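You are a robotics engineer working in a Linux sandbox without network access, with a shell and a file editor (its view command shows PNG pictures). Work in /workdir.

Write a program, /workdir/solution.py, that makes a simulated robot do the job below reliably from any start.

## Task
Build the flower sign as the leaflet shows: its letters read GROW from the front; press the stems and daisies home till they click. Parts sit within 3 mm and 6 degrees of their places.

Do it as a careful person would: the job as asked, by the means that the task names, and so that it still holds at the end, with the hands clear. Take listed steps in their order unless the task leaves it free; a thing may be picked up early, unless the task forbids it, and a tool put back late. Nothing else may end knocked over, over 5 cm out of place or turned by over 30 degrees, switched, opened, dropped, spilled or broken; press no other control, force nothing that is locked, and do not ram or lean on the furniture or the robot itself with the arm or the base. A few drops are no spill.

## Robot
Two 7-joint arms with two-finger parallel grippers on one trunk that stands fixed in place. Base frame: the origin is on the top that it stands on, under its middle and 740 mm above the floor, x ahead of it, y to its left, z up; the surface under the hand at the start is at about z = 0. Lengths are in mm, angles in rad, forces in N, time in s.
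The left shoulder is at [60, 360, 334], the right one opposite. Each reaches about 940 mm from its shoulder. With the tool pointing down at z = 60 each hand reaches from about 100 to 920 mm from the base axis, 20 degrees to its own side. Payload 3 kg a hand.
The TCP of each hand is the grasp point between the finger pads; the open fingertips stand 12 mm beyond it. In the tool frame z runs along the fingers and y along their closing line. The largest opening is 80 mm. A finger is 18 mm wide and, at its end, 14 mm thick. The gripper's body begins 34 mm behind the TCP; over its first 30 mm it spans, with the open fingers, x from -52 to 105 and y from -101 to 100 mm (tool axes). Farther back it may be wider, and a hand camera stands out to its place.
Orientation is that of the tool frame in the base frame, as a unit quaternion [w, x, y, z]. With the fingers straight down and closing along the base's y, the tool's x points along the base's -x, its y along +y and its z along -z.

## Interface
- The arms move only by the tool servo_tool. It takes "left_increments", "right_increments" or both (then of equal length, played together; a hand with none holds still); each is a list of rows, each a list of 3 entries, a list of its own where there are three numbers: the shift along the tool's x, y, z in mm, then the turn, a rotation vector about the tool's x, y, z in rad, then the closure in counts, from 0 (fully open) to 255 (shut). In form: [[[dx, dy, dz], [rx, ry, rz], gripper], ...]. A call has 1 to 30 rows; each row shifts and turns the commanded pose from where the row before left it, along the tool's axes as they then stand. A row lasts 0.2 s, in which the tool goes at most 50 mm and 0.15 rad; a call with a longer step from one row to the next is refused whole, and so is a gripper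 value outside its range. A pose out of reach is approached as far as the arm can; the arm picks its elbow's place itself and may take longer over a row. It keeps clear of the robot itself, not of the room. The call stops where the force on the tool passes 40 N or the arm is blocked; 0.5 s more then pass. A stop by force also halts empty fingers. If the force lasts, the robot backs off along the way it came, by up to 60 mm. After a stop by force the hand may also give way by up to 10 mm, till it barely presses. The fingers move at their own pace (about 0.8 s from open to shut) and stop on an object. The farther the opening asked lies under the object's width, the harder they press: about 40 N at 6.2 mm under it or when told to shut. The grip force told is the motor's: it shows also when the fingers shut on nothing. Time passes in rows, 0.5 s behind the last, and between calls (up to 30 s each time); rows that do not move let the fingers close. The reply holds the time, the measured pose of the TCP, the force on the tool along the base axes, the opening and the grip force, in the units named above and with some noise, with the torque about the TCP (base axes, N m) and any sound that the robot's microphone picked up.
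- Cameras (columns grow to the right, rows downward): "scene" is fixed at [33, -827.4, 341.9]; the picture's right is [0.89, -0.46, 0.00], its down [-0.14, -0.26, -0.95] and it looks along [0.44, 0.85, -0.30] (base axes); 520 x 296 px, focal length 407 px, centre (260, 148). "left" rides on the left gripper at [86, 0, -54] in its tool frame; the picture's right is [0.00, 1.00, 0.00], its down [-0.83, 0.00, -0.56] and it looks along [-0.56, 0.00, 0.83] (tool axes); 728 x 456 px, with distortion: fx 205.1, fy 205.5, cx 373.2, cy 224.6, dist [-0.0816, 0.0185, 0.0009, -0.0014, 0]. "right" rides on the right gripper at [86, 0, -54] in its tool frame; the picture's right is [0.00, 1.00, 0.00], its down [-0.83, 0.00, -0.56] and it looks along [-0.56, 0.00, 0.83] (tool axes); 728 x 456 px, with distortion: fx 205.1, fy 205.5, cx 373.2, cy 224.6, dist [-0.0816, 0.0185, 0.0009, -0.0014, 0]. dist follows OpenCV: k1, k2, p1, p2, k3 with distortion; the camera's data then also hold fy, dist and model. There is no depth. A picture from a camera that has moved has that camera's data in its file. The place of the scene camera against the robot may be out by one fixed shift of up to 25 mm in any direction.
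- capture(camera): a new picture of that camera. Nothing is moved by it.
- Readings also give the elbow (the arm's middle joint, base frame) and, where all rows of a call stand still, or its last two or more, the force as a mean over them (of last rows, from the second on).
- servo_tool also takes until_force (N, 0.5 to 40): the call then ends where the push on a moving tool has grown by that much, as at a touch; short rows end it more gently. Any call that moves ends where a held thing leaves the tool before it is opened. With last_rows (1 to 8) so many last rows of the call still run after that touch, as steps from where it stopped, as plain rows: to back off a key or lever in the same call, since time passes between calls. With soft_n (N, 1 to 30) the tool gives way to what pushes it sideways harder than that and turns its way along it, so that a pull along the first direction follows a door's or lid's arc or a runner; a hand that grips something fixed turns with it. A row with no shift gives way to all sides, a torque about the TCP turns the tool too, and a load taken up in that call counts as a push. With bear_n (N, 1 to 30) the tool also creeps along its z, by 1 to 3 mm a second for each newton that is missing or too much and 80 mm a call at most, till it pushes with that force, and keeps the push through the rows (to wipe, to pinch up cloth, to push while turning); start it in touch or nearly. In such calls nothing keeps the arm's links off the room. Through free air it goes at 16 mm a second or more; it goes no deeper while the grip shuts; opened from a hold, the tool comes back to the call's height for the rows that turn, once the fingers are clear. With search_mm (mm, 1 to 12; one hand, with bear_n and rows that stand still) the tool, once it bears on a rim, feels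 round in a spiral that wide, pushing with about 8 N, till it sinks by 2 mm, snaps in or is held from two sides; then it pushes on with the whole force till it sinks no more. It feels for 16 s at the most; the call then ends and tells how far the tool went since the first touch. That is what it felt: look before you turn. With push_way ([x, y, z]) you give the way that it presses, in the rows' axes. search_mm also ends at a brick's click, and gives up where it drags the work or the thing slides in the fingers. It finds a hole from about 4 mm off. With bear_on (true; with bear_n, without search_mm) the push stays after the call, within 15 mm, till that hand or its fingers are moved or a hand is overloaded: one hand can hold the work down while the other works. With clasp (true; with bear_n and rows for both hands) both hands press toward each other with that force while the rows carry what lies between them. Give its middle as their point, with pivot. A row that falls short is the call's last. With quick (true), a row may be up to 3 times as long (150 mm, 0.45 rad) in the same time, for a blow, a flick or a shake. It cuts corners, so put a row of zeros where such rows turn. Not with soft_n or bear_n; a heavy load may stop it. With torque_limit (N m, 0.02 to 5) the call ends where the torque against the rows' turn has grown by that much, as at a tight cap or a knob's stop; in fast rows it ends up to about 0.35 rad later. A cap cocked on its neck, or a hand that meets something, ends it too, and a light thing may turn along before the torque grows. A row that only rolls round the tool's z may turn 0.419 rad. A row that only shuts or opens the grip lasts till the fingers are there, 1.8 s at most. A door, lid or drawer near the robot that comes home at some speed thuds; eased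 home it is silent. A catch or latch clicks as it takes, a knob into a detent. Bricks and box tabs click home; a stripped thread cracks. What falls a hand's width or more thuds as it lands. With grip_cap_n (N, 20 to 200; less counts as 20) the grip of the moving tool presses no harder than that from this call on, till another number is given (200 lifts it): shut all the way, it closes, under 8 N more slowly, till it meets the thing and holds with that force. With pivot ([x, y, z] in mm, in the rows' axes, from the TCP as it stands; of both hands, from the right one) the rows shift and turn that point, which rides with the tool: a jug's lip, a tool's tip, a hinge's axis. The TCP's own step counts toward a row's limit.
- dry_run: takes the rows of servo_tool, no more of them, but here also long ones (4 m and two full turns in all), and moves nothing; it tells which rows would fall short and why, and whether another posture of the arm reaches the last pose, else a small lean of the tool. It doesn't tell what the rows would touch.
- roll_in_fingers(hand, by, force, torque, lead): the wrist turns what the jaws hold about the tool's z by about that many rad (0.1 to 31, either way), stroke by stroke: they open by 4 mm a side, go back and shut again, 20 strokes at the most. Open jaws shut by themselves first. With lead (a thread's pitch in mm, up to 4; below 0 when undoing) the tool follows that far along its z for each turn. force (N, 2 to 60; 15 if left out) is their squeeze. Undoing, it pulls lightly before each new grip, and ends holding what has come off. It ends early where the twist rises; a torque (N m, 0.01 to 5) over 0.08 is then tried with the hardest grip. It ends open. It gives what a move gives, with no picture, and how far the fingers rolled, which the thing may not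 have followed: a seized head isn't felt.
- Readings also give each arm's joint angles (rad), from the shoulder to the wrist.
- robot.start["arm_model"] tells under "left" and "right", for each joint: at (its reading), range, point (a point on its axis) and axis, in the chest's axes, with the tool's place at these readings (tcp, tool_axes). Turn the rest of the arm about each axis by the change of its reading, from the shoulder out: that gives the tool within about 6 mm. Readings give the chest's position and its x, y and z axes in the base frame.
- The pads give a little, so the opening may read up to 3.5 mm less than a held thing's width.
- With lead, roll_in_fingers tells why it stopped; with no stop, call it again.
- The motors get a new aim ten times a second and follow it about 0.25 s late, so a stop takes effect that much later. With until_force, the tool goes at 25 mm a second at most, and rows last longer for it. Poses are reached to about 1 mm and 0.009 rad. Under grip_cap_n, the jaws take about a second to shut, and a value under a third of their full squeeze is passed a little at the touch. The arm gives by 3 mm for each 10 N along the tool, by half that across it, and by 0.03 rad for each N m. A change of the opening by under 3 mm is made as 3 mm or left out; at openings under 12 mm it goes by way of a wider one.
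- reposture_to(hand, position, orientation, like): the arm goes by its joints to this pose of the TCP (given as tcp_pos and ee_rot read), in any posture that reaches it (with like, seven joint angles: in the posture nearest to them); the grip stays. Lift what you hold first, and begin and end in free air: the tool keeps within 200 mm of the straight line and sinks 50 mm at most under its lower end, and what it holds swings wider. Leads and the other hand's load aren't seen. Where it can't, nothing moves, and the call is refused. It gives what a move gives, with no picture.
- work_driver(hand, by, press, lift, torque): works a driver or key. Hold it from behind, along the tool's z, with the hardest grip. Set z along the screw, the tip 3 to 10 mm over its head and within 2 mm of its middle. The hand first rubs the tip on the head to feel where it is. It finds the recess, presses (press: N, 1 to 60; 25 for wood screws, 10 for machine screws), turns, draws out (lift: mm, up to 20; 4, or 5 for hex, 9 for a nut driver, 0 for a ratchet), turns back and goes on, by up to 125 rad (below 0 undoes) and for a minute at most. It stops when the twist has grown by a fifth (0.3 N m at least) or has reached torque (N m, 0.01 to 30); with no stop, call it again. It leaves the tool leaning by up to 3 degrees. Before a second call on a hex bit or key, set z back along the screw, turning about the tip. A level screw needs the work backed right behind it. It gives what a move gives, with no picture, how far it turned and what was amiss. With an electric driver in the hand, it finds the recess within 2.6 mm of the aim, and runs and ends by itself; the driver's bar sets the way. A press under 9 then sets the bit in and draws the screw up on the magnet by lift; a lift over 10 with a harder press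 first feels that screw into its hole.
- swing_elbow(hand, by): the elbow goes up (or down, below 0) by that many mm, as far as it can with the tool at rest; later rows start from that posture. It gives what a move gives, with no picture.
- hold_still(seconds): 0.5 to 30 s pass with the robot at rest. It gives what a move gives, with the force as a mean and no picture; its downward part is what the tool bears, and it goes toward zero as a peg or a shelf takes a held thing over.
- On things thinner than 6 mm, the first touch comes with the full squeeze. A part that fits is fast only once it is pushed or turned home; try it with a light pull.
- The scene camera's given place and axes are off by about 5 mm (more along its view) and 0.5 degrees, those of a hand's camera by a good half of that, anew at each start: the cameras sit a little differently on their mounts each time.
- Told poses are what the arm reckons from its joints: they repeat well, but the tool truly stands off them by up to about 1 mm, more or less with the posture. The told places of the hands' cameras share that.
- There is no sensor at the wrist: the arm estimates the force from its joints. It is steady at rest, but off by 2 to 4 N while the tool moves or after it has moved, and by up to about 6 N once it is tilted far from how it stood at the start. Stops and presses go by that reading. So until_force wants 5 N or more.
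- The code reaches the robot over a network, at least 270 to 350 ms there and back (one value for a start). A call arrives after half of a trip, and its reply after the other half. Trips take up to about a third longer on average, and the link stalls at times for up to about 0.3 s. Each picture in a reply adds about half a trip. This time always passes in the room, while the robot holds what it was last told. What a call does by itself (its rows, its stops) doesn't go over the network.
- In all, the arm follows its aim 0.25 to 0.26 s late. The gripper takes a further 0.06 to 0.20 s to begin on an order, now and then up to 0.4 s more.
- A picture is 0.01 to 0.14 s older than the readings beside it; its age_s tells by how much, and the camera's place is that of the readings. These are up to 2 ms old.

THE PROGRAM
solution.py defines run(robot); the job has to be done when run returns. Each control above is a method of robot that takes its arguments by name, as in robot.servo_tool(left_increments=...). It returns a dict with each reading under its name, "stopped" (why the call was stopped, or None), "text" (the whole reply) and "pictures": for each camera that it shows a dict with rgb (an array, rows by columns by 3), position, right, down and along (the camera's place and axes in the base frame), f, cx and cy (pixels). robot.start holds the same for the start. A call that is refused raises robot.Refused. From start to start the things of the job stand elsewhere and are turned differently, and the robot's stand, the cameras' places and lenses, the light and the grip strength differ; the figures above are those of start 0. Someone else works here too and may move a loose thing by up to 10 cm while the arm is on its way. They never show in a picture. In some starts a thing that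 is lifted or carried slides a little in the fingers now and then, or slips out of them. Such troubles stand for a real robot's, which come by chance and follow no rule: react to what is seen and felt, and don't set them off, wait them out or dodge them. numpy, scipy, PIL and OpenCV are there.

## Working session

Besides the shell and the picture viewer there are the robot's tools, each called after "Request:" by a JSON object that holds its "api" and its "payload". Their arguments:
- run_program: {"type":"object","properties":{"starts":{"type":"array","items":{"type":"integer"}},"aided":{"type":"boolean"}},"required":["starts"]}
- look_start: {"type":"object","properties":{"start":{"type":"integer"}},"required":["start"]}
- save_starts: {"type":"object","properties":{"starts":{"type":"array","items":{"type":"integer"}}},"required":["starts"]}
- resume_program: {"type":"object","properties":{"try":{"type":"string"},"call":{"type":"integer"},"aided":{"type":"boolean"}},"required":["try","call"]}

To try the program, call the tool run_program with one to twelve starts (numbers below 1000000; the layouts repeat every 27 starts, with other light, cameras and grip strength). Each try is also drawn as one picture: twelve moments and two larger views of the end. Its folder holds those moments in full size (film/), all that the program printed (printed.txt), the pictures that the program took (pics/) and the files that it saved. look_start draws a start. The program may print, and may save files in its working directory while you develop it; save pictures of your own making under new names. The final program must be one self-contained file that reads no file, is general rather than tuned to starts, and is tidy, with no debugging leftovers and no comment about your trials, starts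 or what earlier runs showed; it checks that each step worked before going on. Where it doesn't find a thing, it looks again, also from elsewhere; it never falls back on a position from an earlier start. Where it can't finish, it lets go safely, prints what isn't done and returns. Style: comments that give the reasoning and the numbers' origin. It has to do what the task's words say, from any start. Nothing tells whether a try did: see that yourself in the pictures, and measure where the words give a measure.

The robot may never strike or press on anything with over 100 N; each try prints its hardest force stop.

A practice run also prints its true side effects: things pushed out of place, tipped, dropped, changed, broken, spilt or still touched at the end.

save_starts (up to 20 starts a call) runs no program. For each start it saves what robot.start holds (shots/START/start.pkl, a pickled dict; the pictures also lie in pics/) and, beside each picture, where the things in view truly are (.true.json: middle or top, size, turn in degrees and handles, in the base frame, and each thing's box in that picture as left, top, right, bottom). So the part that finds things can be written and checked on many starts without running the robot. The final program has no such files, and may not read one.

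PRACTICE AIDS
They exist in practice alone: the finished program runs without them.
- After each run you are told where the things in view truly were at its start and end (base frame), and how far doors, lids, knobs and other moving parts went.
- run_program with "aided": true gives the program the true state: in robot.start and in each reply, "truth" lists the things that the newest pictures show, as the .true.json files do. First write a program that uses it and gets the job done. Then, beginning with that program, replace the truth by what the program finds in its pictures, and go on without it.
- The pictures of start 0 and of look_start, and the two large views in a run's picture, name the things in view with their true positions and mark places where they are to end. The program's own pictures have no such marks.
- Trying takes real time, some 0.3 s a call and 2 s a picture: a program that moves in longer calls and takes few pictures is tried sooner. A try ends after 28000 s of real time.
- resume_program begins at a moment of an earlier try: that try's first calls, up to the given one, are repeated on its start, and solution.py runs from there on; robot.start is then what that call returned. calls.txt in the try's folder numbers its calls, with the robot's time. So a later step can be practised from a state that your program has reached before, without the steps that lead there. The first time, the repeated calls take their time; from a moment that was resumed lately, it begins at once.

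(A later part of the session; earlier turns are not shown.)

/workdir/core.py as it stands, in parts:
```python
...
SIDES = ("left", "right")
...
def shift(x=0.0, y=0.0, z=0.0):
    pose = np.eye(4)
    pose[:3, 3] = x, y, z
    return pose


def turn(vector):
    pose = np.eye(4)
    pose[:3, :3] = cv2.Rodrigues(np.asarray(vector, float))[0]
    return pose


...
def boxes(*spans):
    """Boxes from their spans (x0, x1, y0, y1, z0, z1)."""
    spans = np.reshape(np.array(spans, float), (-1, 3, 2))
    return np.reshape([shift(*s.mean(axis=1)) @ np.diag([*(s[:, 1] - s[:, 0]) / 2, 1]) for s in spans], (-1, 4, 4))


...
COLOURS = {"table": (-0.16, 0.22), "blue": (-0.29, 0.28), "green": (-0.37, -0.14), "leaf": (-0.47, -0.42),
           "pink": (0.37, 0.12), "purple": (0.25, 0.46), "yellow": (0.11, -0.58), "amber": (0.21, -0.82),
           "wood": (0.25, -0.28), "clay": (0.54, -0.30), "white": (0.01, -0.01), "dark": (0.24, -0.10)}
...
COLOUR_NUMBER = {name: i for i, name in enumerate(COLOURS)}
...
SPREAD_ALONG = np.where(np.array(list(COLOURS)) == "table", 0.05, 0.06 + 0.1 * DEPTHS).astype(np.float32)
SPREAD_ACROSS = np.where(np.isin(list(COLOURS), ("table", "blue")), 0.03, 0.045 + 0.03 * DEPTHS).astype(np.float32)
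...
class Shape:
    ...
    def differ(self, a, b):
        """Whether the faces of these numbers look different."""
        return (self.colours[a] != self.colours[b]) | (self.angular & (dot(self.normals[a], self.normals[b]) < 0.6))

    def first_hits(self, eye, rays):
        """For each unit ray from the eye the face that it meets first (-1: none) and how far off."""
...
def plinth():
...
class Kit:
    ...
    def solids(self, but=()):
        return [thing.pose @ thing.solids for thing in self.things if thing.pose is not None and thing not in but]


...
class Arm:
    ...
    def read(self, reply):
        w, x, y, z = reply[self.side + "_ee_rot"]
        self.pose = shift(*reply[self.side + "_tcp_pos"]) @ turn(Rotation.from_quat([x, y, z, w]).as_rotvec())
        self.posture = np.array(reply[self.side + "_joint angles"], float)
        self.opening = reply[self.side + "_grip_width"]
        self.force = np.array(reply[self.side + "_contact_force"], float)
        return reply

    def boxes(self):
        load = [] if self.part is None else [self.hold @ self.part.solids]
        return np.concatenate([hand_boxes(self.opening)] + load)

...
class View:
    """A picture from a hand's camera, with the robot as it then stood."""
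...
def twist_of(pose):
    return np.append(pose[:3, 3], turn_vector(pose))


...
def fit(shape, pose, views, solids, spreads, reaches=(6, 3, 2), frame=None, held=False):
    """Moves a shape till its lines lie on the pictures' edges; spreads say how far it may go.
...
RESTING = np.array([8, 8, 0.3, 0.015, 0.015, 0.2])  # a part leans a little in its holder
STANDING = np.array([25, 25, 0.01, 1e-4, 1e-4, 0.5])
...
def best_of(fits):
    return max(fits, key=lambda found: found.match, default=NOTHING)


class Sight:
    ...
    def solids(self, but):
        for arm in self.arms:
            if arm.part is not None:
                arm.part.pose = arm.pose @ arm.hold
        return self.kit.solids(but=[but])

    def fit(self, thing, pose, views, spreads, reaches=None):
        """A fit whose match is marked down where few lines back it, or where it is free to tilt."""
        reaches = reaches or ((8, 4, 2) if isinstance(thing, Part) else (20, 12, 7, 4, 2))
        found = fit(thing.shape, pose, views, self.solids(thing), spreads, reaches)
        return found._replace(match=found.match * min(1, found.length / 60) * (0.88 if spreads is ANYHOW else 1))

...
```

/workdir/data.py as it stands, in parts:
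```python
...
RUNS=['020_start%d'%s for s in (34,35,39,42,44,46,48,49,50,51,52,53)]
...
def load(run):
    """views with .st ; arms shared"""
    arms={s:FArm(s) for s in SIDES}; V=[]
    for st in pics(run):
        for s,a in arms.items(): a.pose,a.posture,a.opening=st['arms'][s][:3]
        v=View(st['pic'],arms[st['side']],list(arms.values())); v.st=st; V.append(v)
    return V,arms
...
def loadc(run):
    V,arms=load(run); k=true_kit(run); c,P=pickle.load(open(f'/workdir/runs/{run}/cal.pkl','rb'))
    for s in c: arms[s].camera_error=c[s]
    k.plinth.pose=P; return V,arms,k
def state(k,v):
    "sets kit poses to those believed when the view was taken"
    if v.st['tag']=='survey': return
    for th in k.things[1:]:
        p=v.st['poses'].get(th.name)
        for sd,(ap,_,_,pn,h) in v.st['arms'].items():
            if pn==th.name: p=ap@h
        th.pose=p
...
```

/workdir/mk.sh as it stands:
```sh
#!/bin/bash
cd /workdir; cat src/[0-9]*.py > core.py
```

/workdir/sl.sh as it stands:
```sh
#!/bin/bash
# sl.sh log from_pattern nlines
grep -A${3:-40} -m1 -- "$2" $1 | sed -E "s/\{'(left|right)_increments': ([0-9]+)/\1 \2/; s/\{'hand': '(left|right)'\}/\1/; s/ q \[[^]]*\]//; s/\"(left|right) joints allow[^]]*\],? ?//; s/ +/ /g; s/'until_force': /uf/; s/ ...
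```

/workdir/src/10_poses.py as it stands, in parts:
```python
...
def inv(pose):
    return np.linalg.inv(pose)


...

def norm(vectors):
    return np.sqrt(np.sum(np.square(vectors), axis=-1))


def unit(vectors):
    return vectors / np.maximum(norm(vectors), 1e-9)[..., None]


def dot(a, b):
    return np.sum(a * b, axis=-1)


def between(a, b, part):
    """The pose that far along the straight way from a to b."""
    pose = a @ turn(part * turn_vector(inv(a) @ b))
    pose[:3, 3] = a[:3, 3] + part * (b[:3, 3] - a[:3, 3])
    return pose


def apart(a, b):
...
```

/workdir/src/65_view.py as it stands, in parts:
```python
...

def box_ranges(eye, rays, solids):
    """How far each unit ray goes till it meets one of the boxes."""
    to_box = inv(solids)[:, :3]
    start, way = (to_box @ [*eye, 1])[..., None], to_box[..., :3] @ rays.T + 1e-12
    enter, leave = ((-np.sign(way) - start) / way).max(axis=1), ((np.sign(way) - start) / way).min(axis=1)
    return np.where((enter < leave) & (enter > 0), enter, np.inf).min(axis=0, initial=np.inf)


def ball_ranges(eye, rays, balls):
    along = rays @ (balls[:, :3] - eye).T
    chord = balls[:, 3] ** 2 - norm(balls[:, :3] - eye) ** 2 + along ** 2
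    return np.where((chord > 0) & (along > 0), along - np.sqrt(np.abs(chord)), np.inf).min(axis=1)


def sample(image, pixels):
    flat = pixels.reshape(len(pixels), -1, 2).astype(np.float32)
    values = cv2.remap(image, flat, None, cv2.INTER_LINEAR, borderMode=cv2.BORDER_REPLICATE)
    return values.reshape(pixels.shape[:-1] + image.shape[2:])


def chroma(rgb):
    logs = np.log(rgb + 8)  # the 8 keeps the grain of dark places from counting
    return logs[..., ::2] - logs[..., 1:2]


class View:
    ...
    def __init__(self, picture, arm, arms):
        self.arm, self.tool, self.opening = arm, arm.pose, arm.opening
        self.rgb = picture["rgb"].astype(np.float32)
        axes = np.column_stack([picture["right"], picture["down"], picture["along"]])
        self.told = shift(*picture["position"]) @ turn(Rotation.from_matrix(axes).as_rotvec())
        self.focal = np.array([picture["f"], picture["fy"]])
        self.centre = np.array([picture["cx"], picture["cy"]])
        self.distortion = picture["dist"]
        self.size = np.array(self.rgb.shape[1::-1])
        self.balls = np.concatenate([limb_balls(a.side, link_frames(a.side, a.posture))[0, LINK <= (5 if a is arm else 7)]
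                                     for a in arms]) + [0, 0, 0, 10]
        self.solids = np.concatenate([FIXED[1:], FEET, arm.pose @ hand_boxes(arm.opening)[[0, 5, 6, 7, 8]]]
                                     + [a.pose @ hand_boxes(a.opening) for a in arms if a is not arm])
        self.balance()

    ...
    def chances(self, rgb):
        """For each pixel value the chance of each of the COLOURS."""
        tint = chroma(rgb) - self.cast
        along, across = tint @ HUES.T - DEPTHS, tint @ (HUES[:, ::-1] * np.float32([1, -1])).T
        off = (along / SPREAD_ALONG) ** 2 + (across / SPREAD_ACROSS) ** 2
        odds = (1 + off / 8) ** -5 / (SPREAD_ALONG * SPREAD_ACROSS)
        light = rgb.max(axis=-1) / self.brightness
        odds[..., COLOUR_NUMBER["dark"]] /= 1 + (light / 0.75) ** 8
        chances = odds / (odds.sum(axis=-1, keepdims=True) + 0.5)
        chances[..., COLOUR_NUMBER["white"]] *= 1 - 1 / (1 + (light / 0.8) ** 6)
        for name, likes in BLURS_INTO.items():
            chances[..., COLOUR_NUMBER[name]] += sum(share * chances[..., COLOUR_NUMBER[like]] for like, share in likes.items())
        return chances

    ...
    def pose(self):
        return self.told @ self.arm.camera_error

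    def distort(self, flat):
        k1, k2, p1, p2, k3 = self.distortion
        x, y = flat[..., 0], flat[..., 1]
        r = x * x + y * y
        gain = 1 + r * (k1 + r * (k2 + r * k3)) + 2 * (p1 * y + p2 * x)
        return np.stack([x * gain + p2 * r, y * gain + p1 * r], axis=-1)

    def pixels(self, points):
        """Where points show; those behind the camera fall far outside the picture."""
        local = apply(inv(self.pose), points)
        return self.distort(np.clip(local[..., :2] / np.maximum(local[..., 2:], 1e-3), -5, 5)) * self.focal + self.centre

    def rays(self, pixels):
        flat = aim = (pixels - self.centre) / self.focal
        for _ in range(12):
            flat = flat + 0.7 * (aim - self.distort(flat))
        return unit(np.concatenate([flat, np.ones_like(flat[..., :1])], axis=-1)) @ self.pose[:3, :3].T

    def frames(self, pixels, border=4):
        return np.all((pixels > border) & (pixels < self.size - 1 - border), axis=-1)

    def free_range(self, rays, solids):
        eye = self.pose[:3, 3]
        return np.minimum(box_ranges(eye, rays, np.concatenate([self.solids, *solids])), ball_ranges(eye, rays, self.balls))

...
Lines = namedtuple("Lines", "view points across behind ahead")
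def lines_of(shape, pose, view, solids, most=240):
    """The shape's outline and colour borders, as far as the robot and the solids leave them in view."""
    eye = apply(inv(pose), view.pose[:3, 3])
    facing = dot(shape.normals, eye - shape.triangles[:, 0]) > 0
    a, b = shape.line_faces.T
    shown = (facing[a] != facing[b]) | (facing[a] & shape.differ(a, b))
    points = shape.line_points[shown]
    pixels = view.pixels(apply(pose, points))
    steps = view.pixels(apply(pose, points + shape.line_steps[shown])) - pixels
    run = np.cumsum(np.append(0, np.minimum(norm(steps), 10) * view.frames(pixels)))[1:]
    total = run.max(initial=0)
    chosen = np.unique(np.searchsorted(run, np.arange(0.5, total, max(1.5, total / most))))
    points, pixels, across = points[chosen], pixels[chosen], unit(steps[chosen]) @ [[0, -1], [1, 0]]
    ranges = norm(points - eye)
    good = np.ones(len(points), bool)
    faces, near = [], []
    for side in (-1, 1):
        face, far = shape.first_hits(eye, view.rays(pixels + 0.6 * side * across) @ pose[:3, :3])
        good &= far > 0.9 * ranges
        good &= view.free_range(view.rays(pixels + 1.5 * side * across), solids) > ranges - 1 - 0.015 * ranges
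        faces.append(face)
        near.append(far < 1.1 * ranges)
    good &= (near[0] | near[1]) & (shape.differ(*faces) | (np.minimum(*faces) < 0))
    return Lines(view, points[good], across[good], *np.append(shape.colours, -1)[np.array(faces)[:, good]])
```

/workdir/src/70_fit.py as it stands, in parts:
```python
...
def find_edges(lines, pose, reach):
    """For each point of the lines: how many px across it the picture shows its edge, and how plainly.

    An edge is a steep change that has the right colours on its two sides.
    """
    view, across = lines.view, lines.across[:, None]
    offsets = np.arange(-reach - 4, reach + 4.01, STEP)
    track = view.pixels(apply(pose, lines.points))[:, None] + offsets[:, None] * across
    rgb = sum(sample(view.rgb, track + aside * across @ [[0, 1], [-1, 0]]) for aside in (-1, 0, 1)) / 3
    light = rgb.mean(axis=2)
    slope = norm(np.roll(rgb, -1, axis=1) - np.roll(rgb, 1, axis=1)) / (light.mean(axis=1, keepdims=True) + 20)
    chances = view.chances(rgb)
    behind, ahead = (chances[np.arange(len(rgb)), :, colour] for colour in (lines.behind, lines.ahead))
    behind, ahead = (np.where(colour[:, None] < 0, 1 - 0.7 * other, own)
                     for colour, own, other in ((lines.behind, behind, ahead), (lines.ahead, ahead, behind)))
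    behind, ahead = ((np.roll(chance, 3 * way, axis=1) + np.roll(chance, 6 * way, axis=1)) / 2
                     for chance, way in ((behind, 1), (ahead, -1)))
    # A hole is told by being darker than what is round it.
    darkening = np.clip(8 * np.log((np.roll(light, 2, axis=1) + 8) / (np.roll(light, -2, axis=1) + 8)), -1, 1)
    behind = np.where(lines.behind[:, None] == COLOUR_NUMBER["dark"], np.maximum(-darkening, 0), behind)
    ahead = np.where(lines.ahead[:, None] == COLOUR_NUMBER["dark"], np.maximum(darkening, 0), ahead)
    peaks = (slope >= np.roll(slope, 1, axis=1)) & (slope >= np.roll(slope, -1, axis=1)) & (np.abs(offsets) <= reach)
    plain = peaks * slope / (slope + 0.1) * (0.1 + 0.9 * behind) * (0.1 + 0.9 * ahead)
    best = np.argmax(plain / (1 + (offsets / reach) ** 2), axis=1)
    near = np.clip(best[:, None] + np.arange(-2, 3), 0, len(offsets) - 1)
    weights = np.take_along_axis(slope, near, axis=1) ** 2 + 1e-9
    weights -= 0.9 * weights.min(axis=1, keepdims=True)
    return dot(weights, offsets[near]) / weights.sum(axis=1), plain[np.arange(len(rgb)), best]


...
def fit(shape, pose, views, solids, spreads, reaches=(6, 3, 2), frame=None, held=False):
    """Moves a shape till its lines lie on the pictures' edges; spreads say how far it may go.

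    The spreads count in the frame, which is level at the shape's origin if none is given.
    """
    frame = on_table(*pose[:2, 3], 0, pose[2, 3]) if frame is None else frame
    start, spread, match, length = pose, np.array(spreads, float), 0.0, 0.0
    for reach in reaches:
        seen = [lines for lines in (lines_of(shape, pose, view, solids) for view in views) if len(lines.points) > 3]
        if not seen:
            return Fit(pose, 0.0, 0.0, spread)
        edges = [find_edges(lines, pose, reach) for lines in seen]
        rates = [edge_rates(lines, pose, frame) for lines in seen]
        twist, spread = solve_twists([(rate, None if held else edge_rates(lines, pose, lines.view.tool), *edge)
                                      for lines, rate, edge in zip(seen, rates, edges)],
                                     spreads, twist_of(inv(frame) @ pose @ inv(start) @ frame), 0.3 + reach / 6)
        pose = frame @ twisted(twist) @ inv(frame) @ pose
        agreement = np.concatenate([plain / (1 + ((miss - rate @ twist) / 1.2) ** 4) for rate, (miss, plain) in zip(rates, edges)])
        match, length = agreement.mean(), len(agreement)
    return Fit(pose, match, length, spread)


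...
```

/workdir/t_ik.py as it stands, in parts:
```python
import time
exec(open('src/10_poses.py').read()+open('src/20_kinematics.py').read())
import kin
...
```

```bash
cd /workdir; python3 - <<'E'
p='src/10_poses.py'; s=open(p).read()
s=s.replace('''    return np.sqrt(np.sum(np.square(vectors), axis=-1))''','''    return np.sqrt(dot(vectors, vectors))''')
s=s.replace('''    return np.sum(a * b, axis=-1)''','''    return np.einsum("...i,...i", a, b)''')
s=s.replace('''def norm(vectors):
    return np.sqrt(dot(vectors, vectors))


def unit(vectors):
    return vectors / np.maximum(norm(vectors), 1e-9)[..., None]


def dot(a, b):
    return np.einsum("...i,...i", a, b)
''','''def dot(a, b):
    return np.einsum("...i,...i", a, b)


def norm(vectors):
    return np.sqrt(dot(vectors, vectors))


def unit(vectors):
    return vectors / np.maximum(norm(vectors), 1e-9)[..., None]
''')
open(p,'w').write(s)

p='src/65_view.py'; s=open(p).read()
old=s[s.index('def box_ranges'):s.index('def ball_ranges')]
new='''def box_ranges(eye, rays, solids):
    """How far each unit ray goes till it meets one of the boxes."""
    to_box = np.moveaxis(inv(solids)[:, :3], 1, 0)
    start, way = (to_box @ [*eye, 1])[..., None], to_box[..., :3] @ rays.T + 1e-12
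    middle, half = -start / way, 1 / np.abs(way)
    enter, leave = functools.reduce(np.maximum, middle - half), functools.reduce(np.minimum, middle + half)
    return np.where((enter < leave) & (enter > 0), enter, np.inf).min(axis=0, initial=np.inf)


'''
s=s.replace(old,new)
old=s[s.index('    def distort(self'):s.index('    def frames(self')]
new='''    def pixels(self, points):
        """Where points show; those behind the camera fall far outside the picture."""
        local = (points - self.pose[:3, 3]) @ self.pose[:3, :3]
        return distort(np.clip(local[..., :2] / np.maximum(local[..., 2:], 1e-3), -5, 5), self.distortion) * self.focal + self.centre

    def rays(self, pixels):
        return unit(sample(self.ray_table, pixels)) @ self.pose[:3, :3].T

'''
s=s.replace(old,new)
s=s.replace('''def chroma(rgb):''','''def distort(flat, distortion):
    k1, k2, p1, p2, k3 = distortion
    r = dot(flat, flat)[..., None]
    return flat * (1 + r * (k1 + r * (k2 + r * k3)) + 2 * flat @ [[p2], [p1]]) + r * [p2, p1]


@functools.lru_cache
def ray_table(size, focal, centre, distortion):
    """The ray through each pixel, in the camera's axes."""
    flat = aim = (np.stack(np.meshgrid(*map(np.arange, size)), axis=-1) - centre) / focal
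    for _ in range(12):
        flat = flat + 0.7 * (aim - distort(flat, distortion))
    return np.pad(flat, ((0, 0), (0, 0), (0, 1)), constant_values=1).astype(np.float32)


def chroma(rgb):''')
s=s.replace('''        self.balls = np.concatenate([limb_balls''','''        self.ray_table = ray_table(*map(tuple, (self.size, self.focal, self.centre, self.distortion)))
        self.balls = np.concatenate([limb_balls''')
s=s.replace('''    flat = pixels.reshape(len(pixels), -1, 2).astype(np.float32)
    values = cv2.remap(image, flat, None, cv2.INTER_LINEAR, borderMode=cv2.BORDER_REPLICATE)
''','''    flat = pixels.reshape(-1, pixels.shape[-2] or 1, 2).astype(np.float32)
    values = cv2.remap(image, flat, None, cv2.INTER_LINEAR, borderMode=cv2.BORDER_REPLICATE) if flat.size else np.zeros(0)
''')
s=s.replace('''        return np.all((pixels > border) & (pixels < self.size - 1 - border), axis=-1)''','''        inside = np.abs(pixels - (self.size - 1) / 2) < self.size / 2 - border
        return inside[..., 0] & inside[..., 1]''')
old=s[s.index('        odds = (1 + off / 8) ** -5'):s.index('        chances[..., COLOUR_NUMBER["white"]]')]
new='''        near = 1 / (1 + off / 8)
        odds = np.square(np.square(near)) * near / (SPREAD_ALONG * SPREAD_ACROSS)
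        light = functools.reduce(np.maximum, np.moveaxis(rgb, -1, 0)) / self.brightness
        odds[..., COLOUR_NUMBER["dark"]] /= 1 + (light / 0.75) ** 8
        chances = odds / (odds @ np.ones((len(COLOURS), 1), np.float32) + 0.5)
'''
s=s.replace(old,new)
s=s.replace('''    points, pixels, across = points[chosen]''','''    points, pixels, across = points[chosen]''')
old=s[s.index('    good = np.ones(len(points), bool)'):s.index('    return Lines(view, points[good]')]
new='''    sides = np.array([-across, across])
    faces, far = shape.first_hits(eye, view.rays(pixels + 0.6 * sides).reshape(-1, 3) @ pose[:3, :3])
    free = view.free_range(view.rays(pixels + 1.5 * sides).reshape(-1, 3), solids)
    faces, far, free = (values.reshape(2, -1) for values in (faces, far, free))
    good = np.all((far > 0.9 * ranges) & (free > 0.985 * ranges - 1), axis=0) & np.any(far < 1.1 * ranges, axis=0)
    good &= shape.differ(*faces) | (np.minimum(*faces) < 0)
'''
s=s.replace(old,new).replace("[np.array(faces)[:, good]]","[faces[:, good]]")
open(p,'w').write(s)
p='src/70_fit.py'; s=open(p).read()
s=s.replace('''        seen = [lines for lines in (lines_of(shape, pose, view, solids) for view in views) if len(lines.points) > 3]
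        if not seen:''','''        seen = [lines for lines in (lines_of(shape, pose, view, solids) for view in views) if len(lines.points) > 3]
        views = [lines.view for lines in seen]
        if not seen:''')
s=s.replace('''    rgb = sum(sample(view.rgb, track + aside * across @ [[0, 1], [-1, 0]]) for aside in (-1, 0, 1)) / 3
    light = rgb.mean(axis=2)
''','''    along = across @ [[0, 1], [-1, 0]]
    rgb = sum(sample(view.rgb, track + aside * along) for aside in (-1, 0, 1)) / 3
    light = rgb @ np.full(3, 1 / 3, np.float32)
''')
open(p,'w').write(s)
E
./mk.sh; OMP_NUM_THREADS=1 python3 -m cProfile -s tottime t19.py 0 2>&1 | head -24 | cut -c1-250
```

```text
34 16s plth 0.61 0.3|leer 0.42 1.0|fler 0.47 0.6|leet 0.45 1.4|G 0.42 0.6|R 0.53 1.1|O 0.48 0.8|W 0.32 0.2|loem 0.46 0.4|shem 0.36 0.4|poem 0.45 0.6|poem 0.44 0.9|whsy 0.57 0.3|pusy 0.46 0.6
         5784256 function calls (5767917 primitive calls) in 16.461 seconds

   Ordered by: internal time

   ncalls  tottime  percall  cumtime  percall filename:lineno(function)
     3724    1.679    0.000    2.137    0.001 core.py:861(chances)
    20486    1.341    0.000    2.734    0.000 core.py:884(pixels)
    20498    0.999    0.000    1.299    0.000 core.py:806(distort)
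    89835    0.918    0.000    0.918    0.000 {built-in method numpy._core._multiarray_umath.c_einsum}
    21225    0.745    0.000    0.745    0.000 {remap}
     3718    0.743    0.000    4.671    0.001 core.py:961(find_edges)
     5458    0.675    0.000    1.002    0.000 core.py:785(box_ranges)
     4000    0.510    0.000    4.372    0.001 core.py:919(lines_of)
     5230    0.441    0.000    0.441    0.000 core.py:892(frames)
      205    0.384    0.002    3.075    0.015 core.py:1127(scores)
     4912    0.366    0.000    0.506    0.000 core.py:794(ball_ranges)
    41330    0.364    0.000    0.479    0.000 numeric.py:1219(roll)
    14872    0.322    0.000    0.809    0.000 core.py:970(<genexpr>)
     4000    0.283    0.000    0.898    0.000 core.py:399(first_hits)
      783    0.278    0.000    0.604    0.001 core.py:1000(solve_twists)
    46595    0.271    0.000    0.271    0.000 {method 'reduce' of 'numpy.ufunc' objects}
    22407    0.254    0.000    0.410    0.000 _linalg.py:557(inv)
     8000    0.227    0.000    0.301    0.000 core.py:395(differ)
```

```bash
cd /workdir; cat > t26.py <<'E'
from data import *
import sys,collections,time
rng=np.random.default_rng(0); R=collections.defaultdict(list)
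for i in map(int,sys.argv[1].split(',')):
    V,arms,k=loadc(RUNS[i])
    for a in arms.values(): a.part=None
    S=Sight(k,list(arms.values()))
    for v in V[6:]:
        state(k,v); tag,name=v.st['tag'].split(' ',1)
        if tag not in('pick','over','close','done'): continue
        for th in k.things:
            if th.pose is None or any(a[3]==th.name for a in v.st['arms'].values()): continue
            target=(th.name==name and tag in('pick','done')) or (th is k.plinth and tag in('over','close'))
            if not target and rng.random()>.25: continue
            sp=RESTING if isinstance(th,Part) else STANDING*.3
            rc=(10,5,3,2)
            f=best_of(fit(th.shape,th.pose@t,[v],S.solids(th),sp,rc) for t in (th.twins if 'daisy' in th.name else [np.eye(4)]))
            if f.length<25: continue
            kind=getattr(th,'kind',th.name); kind=th.name if kind=='letter' else kind
            a=rng.random()*6.3; d=rng.uniform(20,90); P=shift(d*np.cos(a),d*np.sin(a))@th.pose@turn(rng.normal()*.2*Z)
            g=fit(th.shape,P,[v],S.solids(th),sp,rc)
            R[kind,tag if target else 'other'].append((f.match,f.length,norm(f.pose[:3,3]-th.pose[:3,3]),g.match if g.length>25 and norm(g.pose[:3,3]-th.pose[:3,3])>10 else np.nan,i,V.index(v)))
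pickle.dump(dict(R),open(sys.argv[2],'wb'))
E
export OMP_NUM_THREADS=1; (python3 t26.py 0,1,2,3,4,5 r1.pkl & python3 t26.py 6,7,8,9,10,11 r2.pkl; wait); python3 - <<'E'
import pickle,numpy as np
np.set_printoptions(precision=2,suppress=True,linewidth=200)
a=pickle.load(open('/workdir/r1.pkl','rb')); b=pickle.load(open('/workdir/r2.pkl','rb'))
for k in sorted(set(a)|set(b)):
    r=np.array(a.get(k,[])+b.get(k,[])); w=r[np.argsort(r[:,0])[:2]]
    print('%-22s n%3d true'%(' '.join(k),len(r)),np.percentile(r[:,0],[0,10,50]),'len %d'%np.percentile(r[:,1],10),'d',np.percentile(r[:,2],[50,100]),'false',np.nanpercentile(r[:,3],[50,90,100]),'worst',[(int(x[4]),int(x[5]),int(x[1])) for x in w])
E
```

```text
G done                 n  7 true [0.46 0.49 0.55] len 86 d [1.48 2.69] false [0.01 0.02 0.03] worst [(9, 11, 86), (11, 11, 86)]
G other                n 34 true [0.31 0.37 0.47] len 53 d [1.9 4.3] false [0.02 0.07 0.27] worst [(9, 29, 83), (1, 12, 140)]
G pick                 n  9 true [0.49 0.51 0.57] len 86 d [1.23 2.24] false [0.01 0.03 0.04] worst [(6, 12, 102), (9, 6, 86)]
O done                 n  8 true [0.51 0.52 0.58] len 84 d [2.58 3.61] false [0.01 0.12 0.33] worst [(9, 29, 85), (5, 23, 100)]
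O other                n 26 true [0.06 0.26 0.42] len 62 d [1.36 3.09] false [0.02 0.1  0.36] worst [(9, 62, 114), (0, 11, 59)]
O pick                 n  9 true [0.35 0.36 0.4 ] len 99 d [1.42 3.43] false [0.01 0.08 0.1 ] worst [(9, 24, 101), (5, 18, 99)]
R done                 n  8 true [0.48 0.5  0.58] len 72 d [0.66 1.19] false [0.02 0.13 0.17] worst [(1, 11, 119), (9, 23, 75)]
R other                n 41 true [0.17 0.42 0.5 ] len 51 d [1.11 3.83] false [0.03 0.17 0.3 ] worst [(2, 46, 51), (2, 45, 62)]
R pick                 n 11 true [0.45 0.47 0.52] len 83 d [0.69 1.87] false [0.01 0.03 0.2 ] worst [(9, 18, 88), (1, 6, 118)]
W done                 n  9 true [0.39 0.4  0.5 ] len 122 d [1.22 2.11] false [0.02 0.03 0.03] worst [(9, 17, 125), (0, 11, 167)]
W other                n 39 true [0.06 0.22 0.33] len 67 d [1.52 5.08] false [0.03 0.11 0.25] worst [(2, 16, 31), (6, 33, 45)]
W pick                 n  9 true [0.29 0.34 0.44] len 121 d [1.2  2.28] false [0.02 0.04 0.1 ] worst [(9, 12, 124), (0, 6, 169)]
daisy done             n 12 true [0.02 0.05 0.52] len 94 d [1.16 4.02] false [0.02 0.07 0.11] worst [(5, 59, 98), (2, 59, 94)]
daisy other            n 69 true [0.19 0.38 0.5 ] len 53 d [1.31 5.01] false [0.01 0.08 0.29] worst [(8, 28, 47), (6, 21, 49)]
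daisy pick             n 14 true [0.49 0.5  0.59] len 93 d [1.13 2.47] false [0.02 0.07 0.07] worst [(9, 57, 93), (5, 54, 99)]
flower holder other    n 51 true [0.31 0.38 0.47] len 43 d [ 1.68 10.99] false [0.07 0.17 0.33] worst [(6, 51, 201), (8, 29, 169)]
leaflet other          n 75 true [0.26 0.53 0.69] len 67 d [ 6.44 13.63] false [0.06 0.32 0.6 ] worst [(11, 24, 45), (8, 46, 95)]
letter holder other    n 41 true [0.35 0.45 0.57] len 75 d [0.88 5.38] false [0.08 0.23 0.47] worst [(2, 28, 116), (8, 11, 198)]
plinth close           n 73 true [0.23 0.34 0.61] len 102 d [0.54 4.38] false [0.05 0.14 0.59] worst [(9, 55, 123), (9, 34, 127)]
plinth other           n 30 true [0.22 0.27 0.48] len 61 d [1.18 6.52] false [0.07 0.18 0.5 ] worst [(4, 12, 124), (9, 56, 119)]
plinth over            n 75 true [0.25 0.37 0.65] len 100 d [0.55 6.6 ] false [0.06 0.15 0.59] worst [(9, 54, 128), (5, 51, 159)]
pot done               n 11 true [0.34 0.43 0.54] len 98 d [ 1.24 10.78] false [0.01 0.05 0.06] worst [(2, 47, 134), (5, 47, 106)]
pot other              n 63 true [0.2  0.46 0.53] len 48 d [1.69 6.07] false [0.01 0.06 0.15] worst [(2, 52, 32), (5, 53, 34)]
pot pick               n 15 true [0.38 0.52 0.6 ] len 113 d [1.13 2.  ] false [0.01 0.06 0.07] worst [(5, 42, 112), (9, 45, 135)]
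stem done              n 18 true [0.03 0.45 0.58] len 87 d [1.56 9.71] false [0.02 0.1  0.18] worst [(5, 41, 128), (2, 35, 126)]
stem other             n 33 true [0.02 0.04 0.6 ] len 43 d [1.37 5.51] false [0.02 0.29 0.75] worst [(5, 59, 86), (5, 58, 94)]
stem pick              n 18 true [0.49 0.53 0.57] len 80 d [1.07 2.61] false [0.02 0.08 0.12] worst [(9, 36, 109), (9, 30, 128)]
```

```bash
cd /workdir; cat > t27.py <<'E'
from data import *
V,arms,k=loadc(RUNS[0])
st=pickle.load(open(f'runs/{RUNS[0]}/start.pkl','rb'))
print(st['left_ee_rot'],st['left_tcp_pos'],{a:b for a,b in st['pictures']['left'].items() if a!='rgb'})
np.set_printoptions(precision=4)
M0=None
for v in V[:30]:
    M=inv(v.tool)@v.told
    if M0 is None: M0=M; print(M)
    print(v.st['tag'][:12],twist_of(inv(M0)@M)*[1,1,1,1e3,1e3,1e3])
for run in RUNS:
    V,arms,k=loadc(run)
    for a in arms.values(): a.part=None
    S=Sight(k,list(arms.values()))
    print(run,[round(S.fit(k.plinth,k.plinth.pose@t,V[:6],STANDING,(3,2)).match,2) for t in k.plinth.twins],end=' ')
E
OMP_NUM_THREADS=1 python3 t27.py; cat t_plan.py; grep -h -A3 -m2 "left the tool" runs/020_*/log.txt | cut -c1-400; grep -h "heard" runs/020_*/log.txt | sed -E "s/.*('heard'.*)/\1/" | cut -c1-100 | sort | uniq -c | sort -rn | head
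```

```text
[0.0, 0.0, 1.0, 0.0] [372.0, 546.0, 274.5] {'position': array([285.7, 545.2, 328.7]), 'right': array([0., 1., 0.]), 'down': array([ 0.83, -0.  ,  0.56]), 'along': array([ 0.56,  0.  , -0.83]), 'f': 205.1, 'cx': 373.2, 'cy': 224.6, 'fy': 205.5, 'dist': array([-0.08,  0.02,  0.  , -0.  ,  0.  ]), 'model': 'radial', 'age_s': 0.053}
[[ -0.0011  -0.8259  -0.5638  86.9194]
 [  1.      -0.0017   0.0005   0.1092]
 [ -0.0014  -0.5638   0.8259 -53.7976]
 [  0.       0.       0.       1.    ]]
survey [ 0. -0. -0. -0.  0.  0.]
survey [-1.0763  0.5502  0.1655  1.1244  1.4253 -0.546 ]
survey [-0.8586  1.0452  0.2972  1.7223  0.883  -3.6988]
survey [-0.3744  1.0359 -0.8681  1.7689 -0.5972 -0.7966]
survey [-0.5171  0.8346 -0.7574  0.9537  1.7836  0.8881]
survey [-0.1619  0.7338 -0.5003  0.0332 -1.0294 -1.8863]
pick W [ 0.2972 -0.972   0.3713 -0.0122 -1.4154  4.4693]
gripped W [ 0.6441  0.1397 -0.0423  2.3224 -0.3455 -1.3561]
lifted W [ 0.1556 -0.3084  0.006   1.0904 -1.6837 -1.409 ]
over W [ 0.0507  1.9212 -0.0935  3.4539 -0.1637  0.2435]
close W [ 0.0149  1.4729  0.4879  2.2784 -0.4198  0.1627]
done W [ 0.2217  2.0244  0.1568  5.1719  0.2803 -1.762 ]
pick O [ 0.4261 -0.481   0.2327 -1.6823  0.7301 -1.3384]
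gripped O [ 0.2642  0.062   0.1689  1.1094 -1.8032 -0.4366]
lifted O [ 0.0417  0.0839  0.1657  1.4313 -1.8631 -0.1147]
over O [ 0.423   1.8308 -0.2445  5.5558  0.6272 -1.1491]
close O [ 0.4998  0.977   0.4208  2.6734 -1.551  -0.9527]
done O [ 0.3849  2.1503 -0.5015  6.9693  0.4032  0.5156]
pick R [-0.8356 -0.1059 -0.0963  1.3684 -0.5884 -0.7245]
pick R [-0.1461  0.0775 -0.1282  1.1376 -0.5704 -1.5786]
pick R [-0.1461  0.0775 -0.1282  1.1376 -0.5772 -1.562 ]
pick G [ 0.2585  1.3041 -0.3693  1.5045 -2.7322 -1.963 ]
gripped G [ 0.0763  1.6092 -0.1716  1.2006 -1.4837 -1.3962]
lifted G [-0.1838  1.2988 -0.401   0.0543 -2.6542 -3.2459]
over G [-0.2255  1.4188 -0.4641  1.069  -2.4574 -1.4111]
close G [-0.007   1.4084 -0.408   0.054  -0.099  -2.0246]
done G [-0.4026  1.8894 -0.7854 -0.2663 -2.3714 -1.4066]
pick long st [ 0.6406  1.7223  0.8063  4.553  -0.5175 -1.1838]
gripped long [-0.5755  1.8309  0.6003  3.0423 -1.092  -0.1665]
lifted long  [-0.5222  1.5591  0.6575  3.1673 -1.0851 -0.3415]
020_start34 [np.float64(0.6), np.float64(0.47)] 020_start35 [np.float64(0.58), np.float64(0.45)] 020_start39 [np.float64(0.52), np.float64(0.4)] 020_start42 [np.float64(0.46), np.float64(0.34)] 020_start44 [np.float64(0.48), np.float64(0.37)] 020_start46 [np.float64(0.46), np.float64(0.34)] 020_start48 [np.float64(0.57), np.float64(0.45)] 020_start49 [np.float64(0.58), np.float64(0.44)] 020_start50 [np.float64(0.54), np.float64(0.43)] 020_start51 [np.float64(0.58), np.float64(0.45)] 020_start52 [np.float64(0.57), np.float64(0.43)] 020_start53 [np.float64(0.57), np.float64(0.45)] import time,glob,sys,pickle
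exec(''.join(open(f).read() for f in sorted(glob.glob('src/[0-9]*.py')))+open('truthkit.py').read())
np.set_printoptions(precision=2,suppress=True,linewidth=200)
class Fake: pass
def builder(s):
    r=Fake(); r.start=pickle.load(open(f'shots/{s}/start.pkl','rb')); b=Builder(r); set_truth(b.kit,layout_truth(s)); return b
if __name__=='__main__':
  for s in (map(int,sys.argv[1:]) if sys.argv[1:] else range(27)):
    b=builder(s); kit=b.kit; t0=time.time(); out=[]
    todo=sorted(kit.letters,key=lambda p:min(norm((b.seat(p)-FOOT[x])[:2,3]) for x in SIDES))
    for part in todo:
        plan=b.direct_plan(part,part.pose,b.seat(part))
        if plan:
            arm,g,st=plan; lv=b.station(arm.side,part,b.seat(part),g)
            out.append('%s %s%s%.0f %.1f+%.1f'%(part.name,arm.side[0],'w' if g.width>40 else '',np.degrees(np.arcsin(g.pose[2,0])),st.cost,lv.cost))
        else: out.append('**%s**'%part.name)
        part.pose=b.seat(part)
    print(s,' | '.join(out),'%.0fs'%(time.time()-t0),flush=True)
  #210 294.2 servo {'left_increments': 6} [604.8 313.2 102.2] F [ 0.7  0.6 -1. ] w 0.0 21.0 q [ 0.08  0.36 -0.03  2.31  1.9   0.5   0.68]  {'stopped': 'stopped in row 4 (left hand): the held thing left the tool; the commanded pose is now the measured one', "left joints allow a turn about the tool's z of": [4.363, -1.396]}
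  #211 pic050 left
HELD pot for the short stem [  2.82   0.92 -74.7 ] yaw -81.0 tilt 0 believed yaw -86.8
EVENT lost pot for the short stem {'name': 'little pot', 'centre': [611.0, 311.0, 14.0], 'size': [35.0, 33.0, 28.0], 'yaw': -81.0, 'tilt': 0, 'foot_top_z': [0.0, 28.0]}
     26 'heard': 'snap'}
```

```bash
cd /workdir; cat > t27.py <<'E'
from data import *
np.set_printoptions(precision=2)
for run in RUNS[5:6]+RUNS[9:10]:
  V,arms,k=loadc(run)
  st=pickle.load(open(f'runs/{run}/start.pkl','rb'))
  for side in SIDES:
    r=type('R',(),{'start':st})(); A={s:Arm(r,s) for s in SIDES}
    v=View(st['pictures'][side],A[side],list(A.values())); M0=inv(v.tool)@v.told; print(side,M0[:3,3],st[side+'_ee_rot'],st[side+'_tcp_pos'],repr(st['pictures'][side]['position'].tolist()),st['pictures'][side]['down'].tolist())
    import collections; R=collections.defaultdict(list)
    for v in V:
        if v.arm.side==side: R[v.st['tag'].split()[0]].append(twist_of(inv(v.tool)@v.told@inv(M0))*[1,1,1,1e3,1e3,1e3])
    for t,r in R.items(): print('   %-8s'%t,len(r),np.mean(r,0),np.std(r,0))
E
OMP_NUM_THREADS=1 python3 t27.py; ./sl.sh runs/020_start46/log.txt "===== long stem" 26 170
```

```text
left [ 87.2   -0.07 -54.2 ] [0.0, 0.001, 1.0, 0.0] [425.3, 520.0, 347.5] [338.1, 520.1, 401.7] [0.8266, -0.0013, 0.5627]
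   survey   3 [-0.33  0.34  0.31 -0.09  1.38  1.61] [0.22 0.5  0.07 1.32 0.45 0.53]
   pick     6 [-0.85 -0.01  0.08  0.08  0.51  0.93] [0.4  0.69 0.34 0.81 0.61 1.67]
   gripped  6 [-0.95  0.1  -0.03  0.5   0.59  0.53] [0.45 0.61 0.28 0.74 0.69 0.46]
   lifted   6 [-0.84  0.14 -0.1  -0.02  0.44  0.78] [0.36 0.8  0.58 1.39 0.97 0.59]
   over     6 [-0.86 -0.29  0.16 -0.39  0.01  1.43] [0.28 0.87 0.38 1.08 1.46 1.92]
   close    6 [-0.86 -0.26 -0.01  0.11  0.37  0.43] [0.39 0.71 0.36 0.46 1.37 1.  ]
   done     6 [-0.93 -0.34  0.26  0.6   1.02 -0.  ] [0.42 0.61 0.19 0.63 1.55 0.66]
right [ 86.61   0.2  -55.13] [-0.001, 0.0, 1.0, 0.0] [557.6, 45.9, 353.8] [471.1, 46.1, 409.1] [0.8275, -0.0004, 0.5614]
   survey   3 [ 0.5  -0.27  0.69  0.95 -0.99 -1.5 ] [0.36 0.19 0.26 1.81 1.42 1.49]
   pick     3 [-0.45 -0.16  0.23 -0.38  0.59  0.82] [0.18 0.1  0.25 0.66 0.27 1.39]
   gripped  3 [-0.44 -0.23  0.38 -0.93  0.87 -1.22] [0.31 0.14 0.06 1.13 1.4  0.38]
   lifted   3 [-0.28  0.14  0.39 -0.61  0.9  -1.63] [0.63 0.18 0.37 0.91 0.95 0.31]
   over     3 [-0.63 -0.12  0.11  0.81  0.61 -0.97] [0.13 0.17 0.3  1.27 0.47 1.25]
   close    3 [-0.55 -0.11  0.59  0.14  1.87 -0.85] [0.09 0.11 0.31 0.91 0.89 0.13]
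   done     3 [-1.03 -0.09  0.36  0.07 -0.18 -1.17] [0.29 0.1  0.38 0.14 0.74 0.12]
left [ 85.7  -1.1 -54.1] [0.0, 0.0, 1.0, 0.0] [493.7, 243.2, 324.1] [408.0, 242.1, 378.2] [0.8272, 0.0005, 0.5619]
   survey   3 [ 0.15  0.13 -0.45  1.32 -0.38 -0.16] [0.57 0.46 0.55 0.6  1.3  1.31]
   pick     3 [ 0.6   1.56 -0.55  1.25 -1.1   0.18] [0.89 0.42 0.61 1.24 1.35 0.37]
   gripped  3 [ 0.6   1.51 -0.49  1.09  0.44  0.05] [0.72 0.59 0.53 0.22 1.21 0.72]
   lifted   3 [ 0.55  1.68 -0.42  1.72 -0.28  0.02] [0.95 0.65 0.41 1.23 0.84 0.78]
   over     3 [ 0.21  1.32  0.29 -0.46  1.31  0.53] [0.6  0.87 0.2  2.28 3.86 0.94]
   close    3 [ 0.51  1.35  0.1   0.43 -0.32  1.21] [0.48 1.08 0.2  0.91 1.48 0.53]
   done     3 [0.25 1.22 0.01 1.18 0.46 0.43] [0.48 1.16 0.5  1.28 0.6  0.45]
right [ 86.4  -0.2 -55.3] [0.0, 0.0, 1.0, 0.0] [557.2, -212.4, 351.1] [470.8, -212.6, 406.4] [0.8271, 0.0007, 0.5621]
   survey   3 [ 0.35  0.23  0.26  0.62 -0.74  0.85] [0.12 0.16 0.23 1.2  0.91 0.93]
   pick     9 [ 0.17 -0.11  0.16  0.46  0.4   0.61] [0.38 0.32 0.24 0.99 1.8  1.07]
   gripped  6 [-0.06  0.17  0.01 -0.29 -0.86  0.79] [0.22 0.27 0.15 0.67 0.58 0.69]
   lifted   6 [ 0.03  0.21 -0.06  1.01 -1.2   0.84] [0.12 0.2  0.38 1.02 0.69 0.76]
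   over     6 [ 0.    0.09  0.15  0.62 -0.21  2.64] [0.11 0.32 0.22 0.99 0.78 3.85]
   close    6 [ 0.29 -0.   -0.17  0.66 -0.23  1.22] [0.26 0.29 0.24 0.95 0.99 0.52]
   done     6 [-0.17 -0.    0.23  0.03 -0.37  1.12] [0.12 0.2  0.14 0.77 0.62 0.97]
===== long stem real 304
plan ('right', -15, np.float64(0.75))
 #118 176.0 servo right 1} [ 153.4 -55.1 1025. ] F [ 1.6 -1.4 2.2] w 29.5 0.2 
 #119 179.4 repos left [566.7 -10.5 600.4] F [ 1. -0.2 -0.9] w 40.7 0.1 dq 0.01 
 #120 182.6 repos left [ 184.7 65.7 1023.9] F [ 0.7 -1.1 -0.7] w 40.7 0.1 dq 0.06 
 #121 185.4 repos right [ 474.1 -141.9 670.4] F [ 1.1 -0.9 1.5] w 29.5 0.2 dq 0.06 
 #122 188.2 repos right [ 323. -262.7 196.1] F [ 1. -0.4 -0.7] w 29.5 0.1 dq 0.03 
 #123 pic030 right
 #124 dry r {'every row is in reach': ''}
 #125 190.3 servo right 2} [ 322.8 -263.7 146.3] F [ 1. -0.7 -0.1] w 29.5 0.1 
 #126 192.1 servo right 3, uf10} [ 322.9 -263.3 121.3] F [ 1.3 -0.5 -0.2] w 29.5 0.0 
 #127 193.5 servo right 1} [ 322.9 -263.4 121.3] F [ 1.3 -0.5 -0.2] w 7.1 32.9 
 #128 pic031 right
 #129 195.8 servo right 5} [ 322.7 -262.6 195.8] F [ 1.6 -0.1 -0.9] w 7.1 33.0 
 #130 pic032 right
HELD long stem [0.07 0.32 0. ] yaw -81.0 tilt 0 believed yaw -81.0
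 #131 198.6 repos right [426.5 -45.1 310.8] F [ 0.6 -1.1 -1. ] w 7.1 32.7 dq 0.04 
 #132 201.6 repos right [267.8 285.5 247. ] F [ 1.1 -1. -0.9] w 7.1 32.8 dq 0.01 
 #133 203.5 repos right [267. 286.1 176.4] F [ 1.4 -0.7 0.9] w 7.1 33.2 dq 0.02 
 #134 pic033 right
HELD long stem [0.59 0.01 0.4 ] yaw -168.0 tilt 0 believed yaw -167.9
 #135 dry r {'every row is in reach': ''}
 #136 205.3 servo right 1} [266.9 285.4 155.3] F [ 0.8 -0.5 1.3] w 7.1 32.8 
 #137 pic034 right
HELD long stem [ 0.72 -0.42 0.5 ] yaw -168.0 tilt 0 believed yaw -167.9
 #138 206.8 servo right 1} [266.3 286.5 144.9] F [0.9 0. 0.3] w 7.1 32.5 
 #139 208.8 servo right 6, uf13} [266.8 285.7 127.4] F [ 0.3 -1. 4. ] w 7.1 33.4 
```

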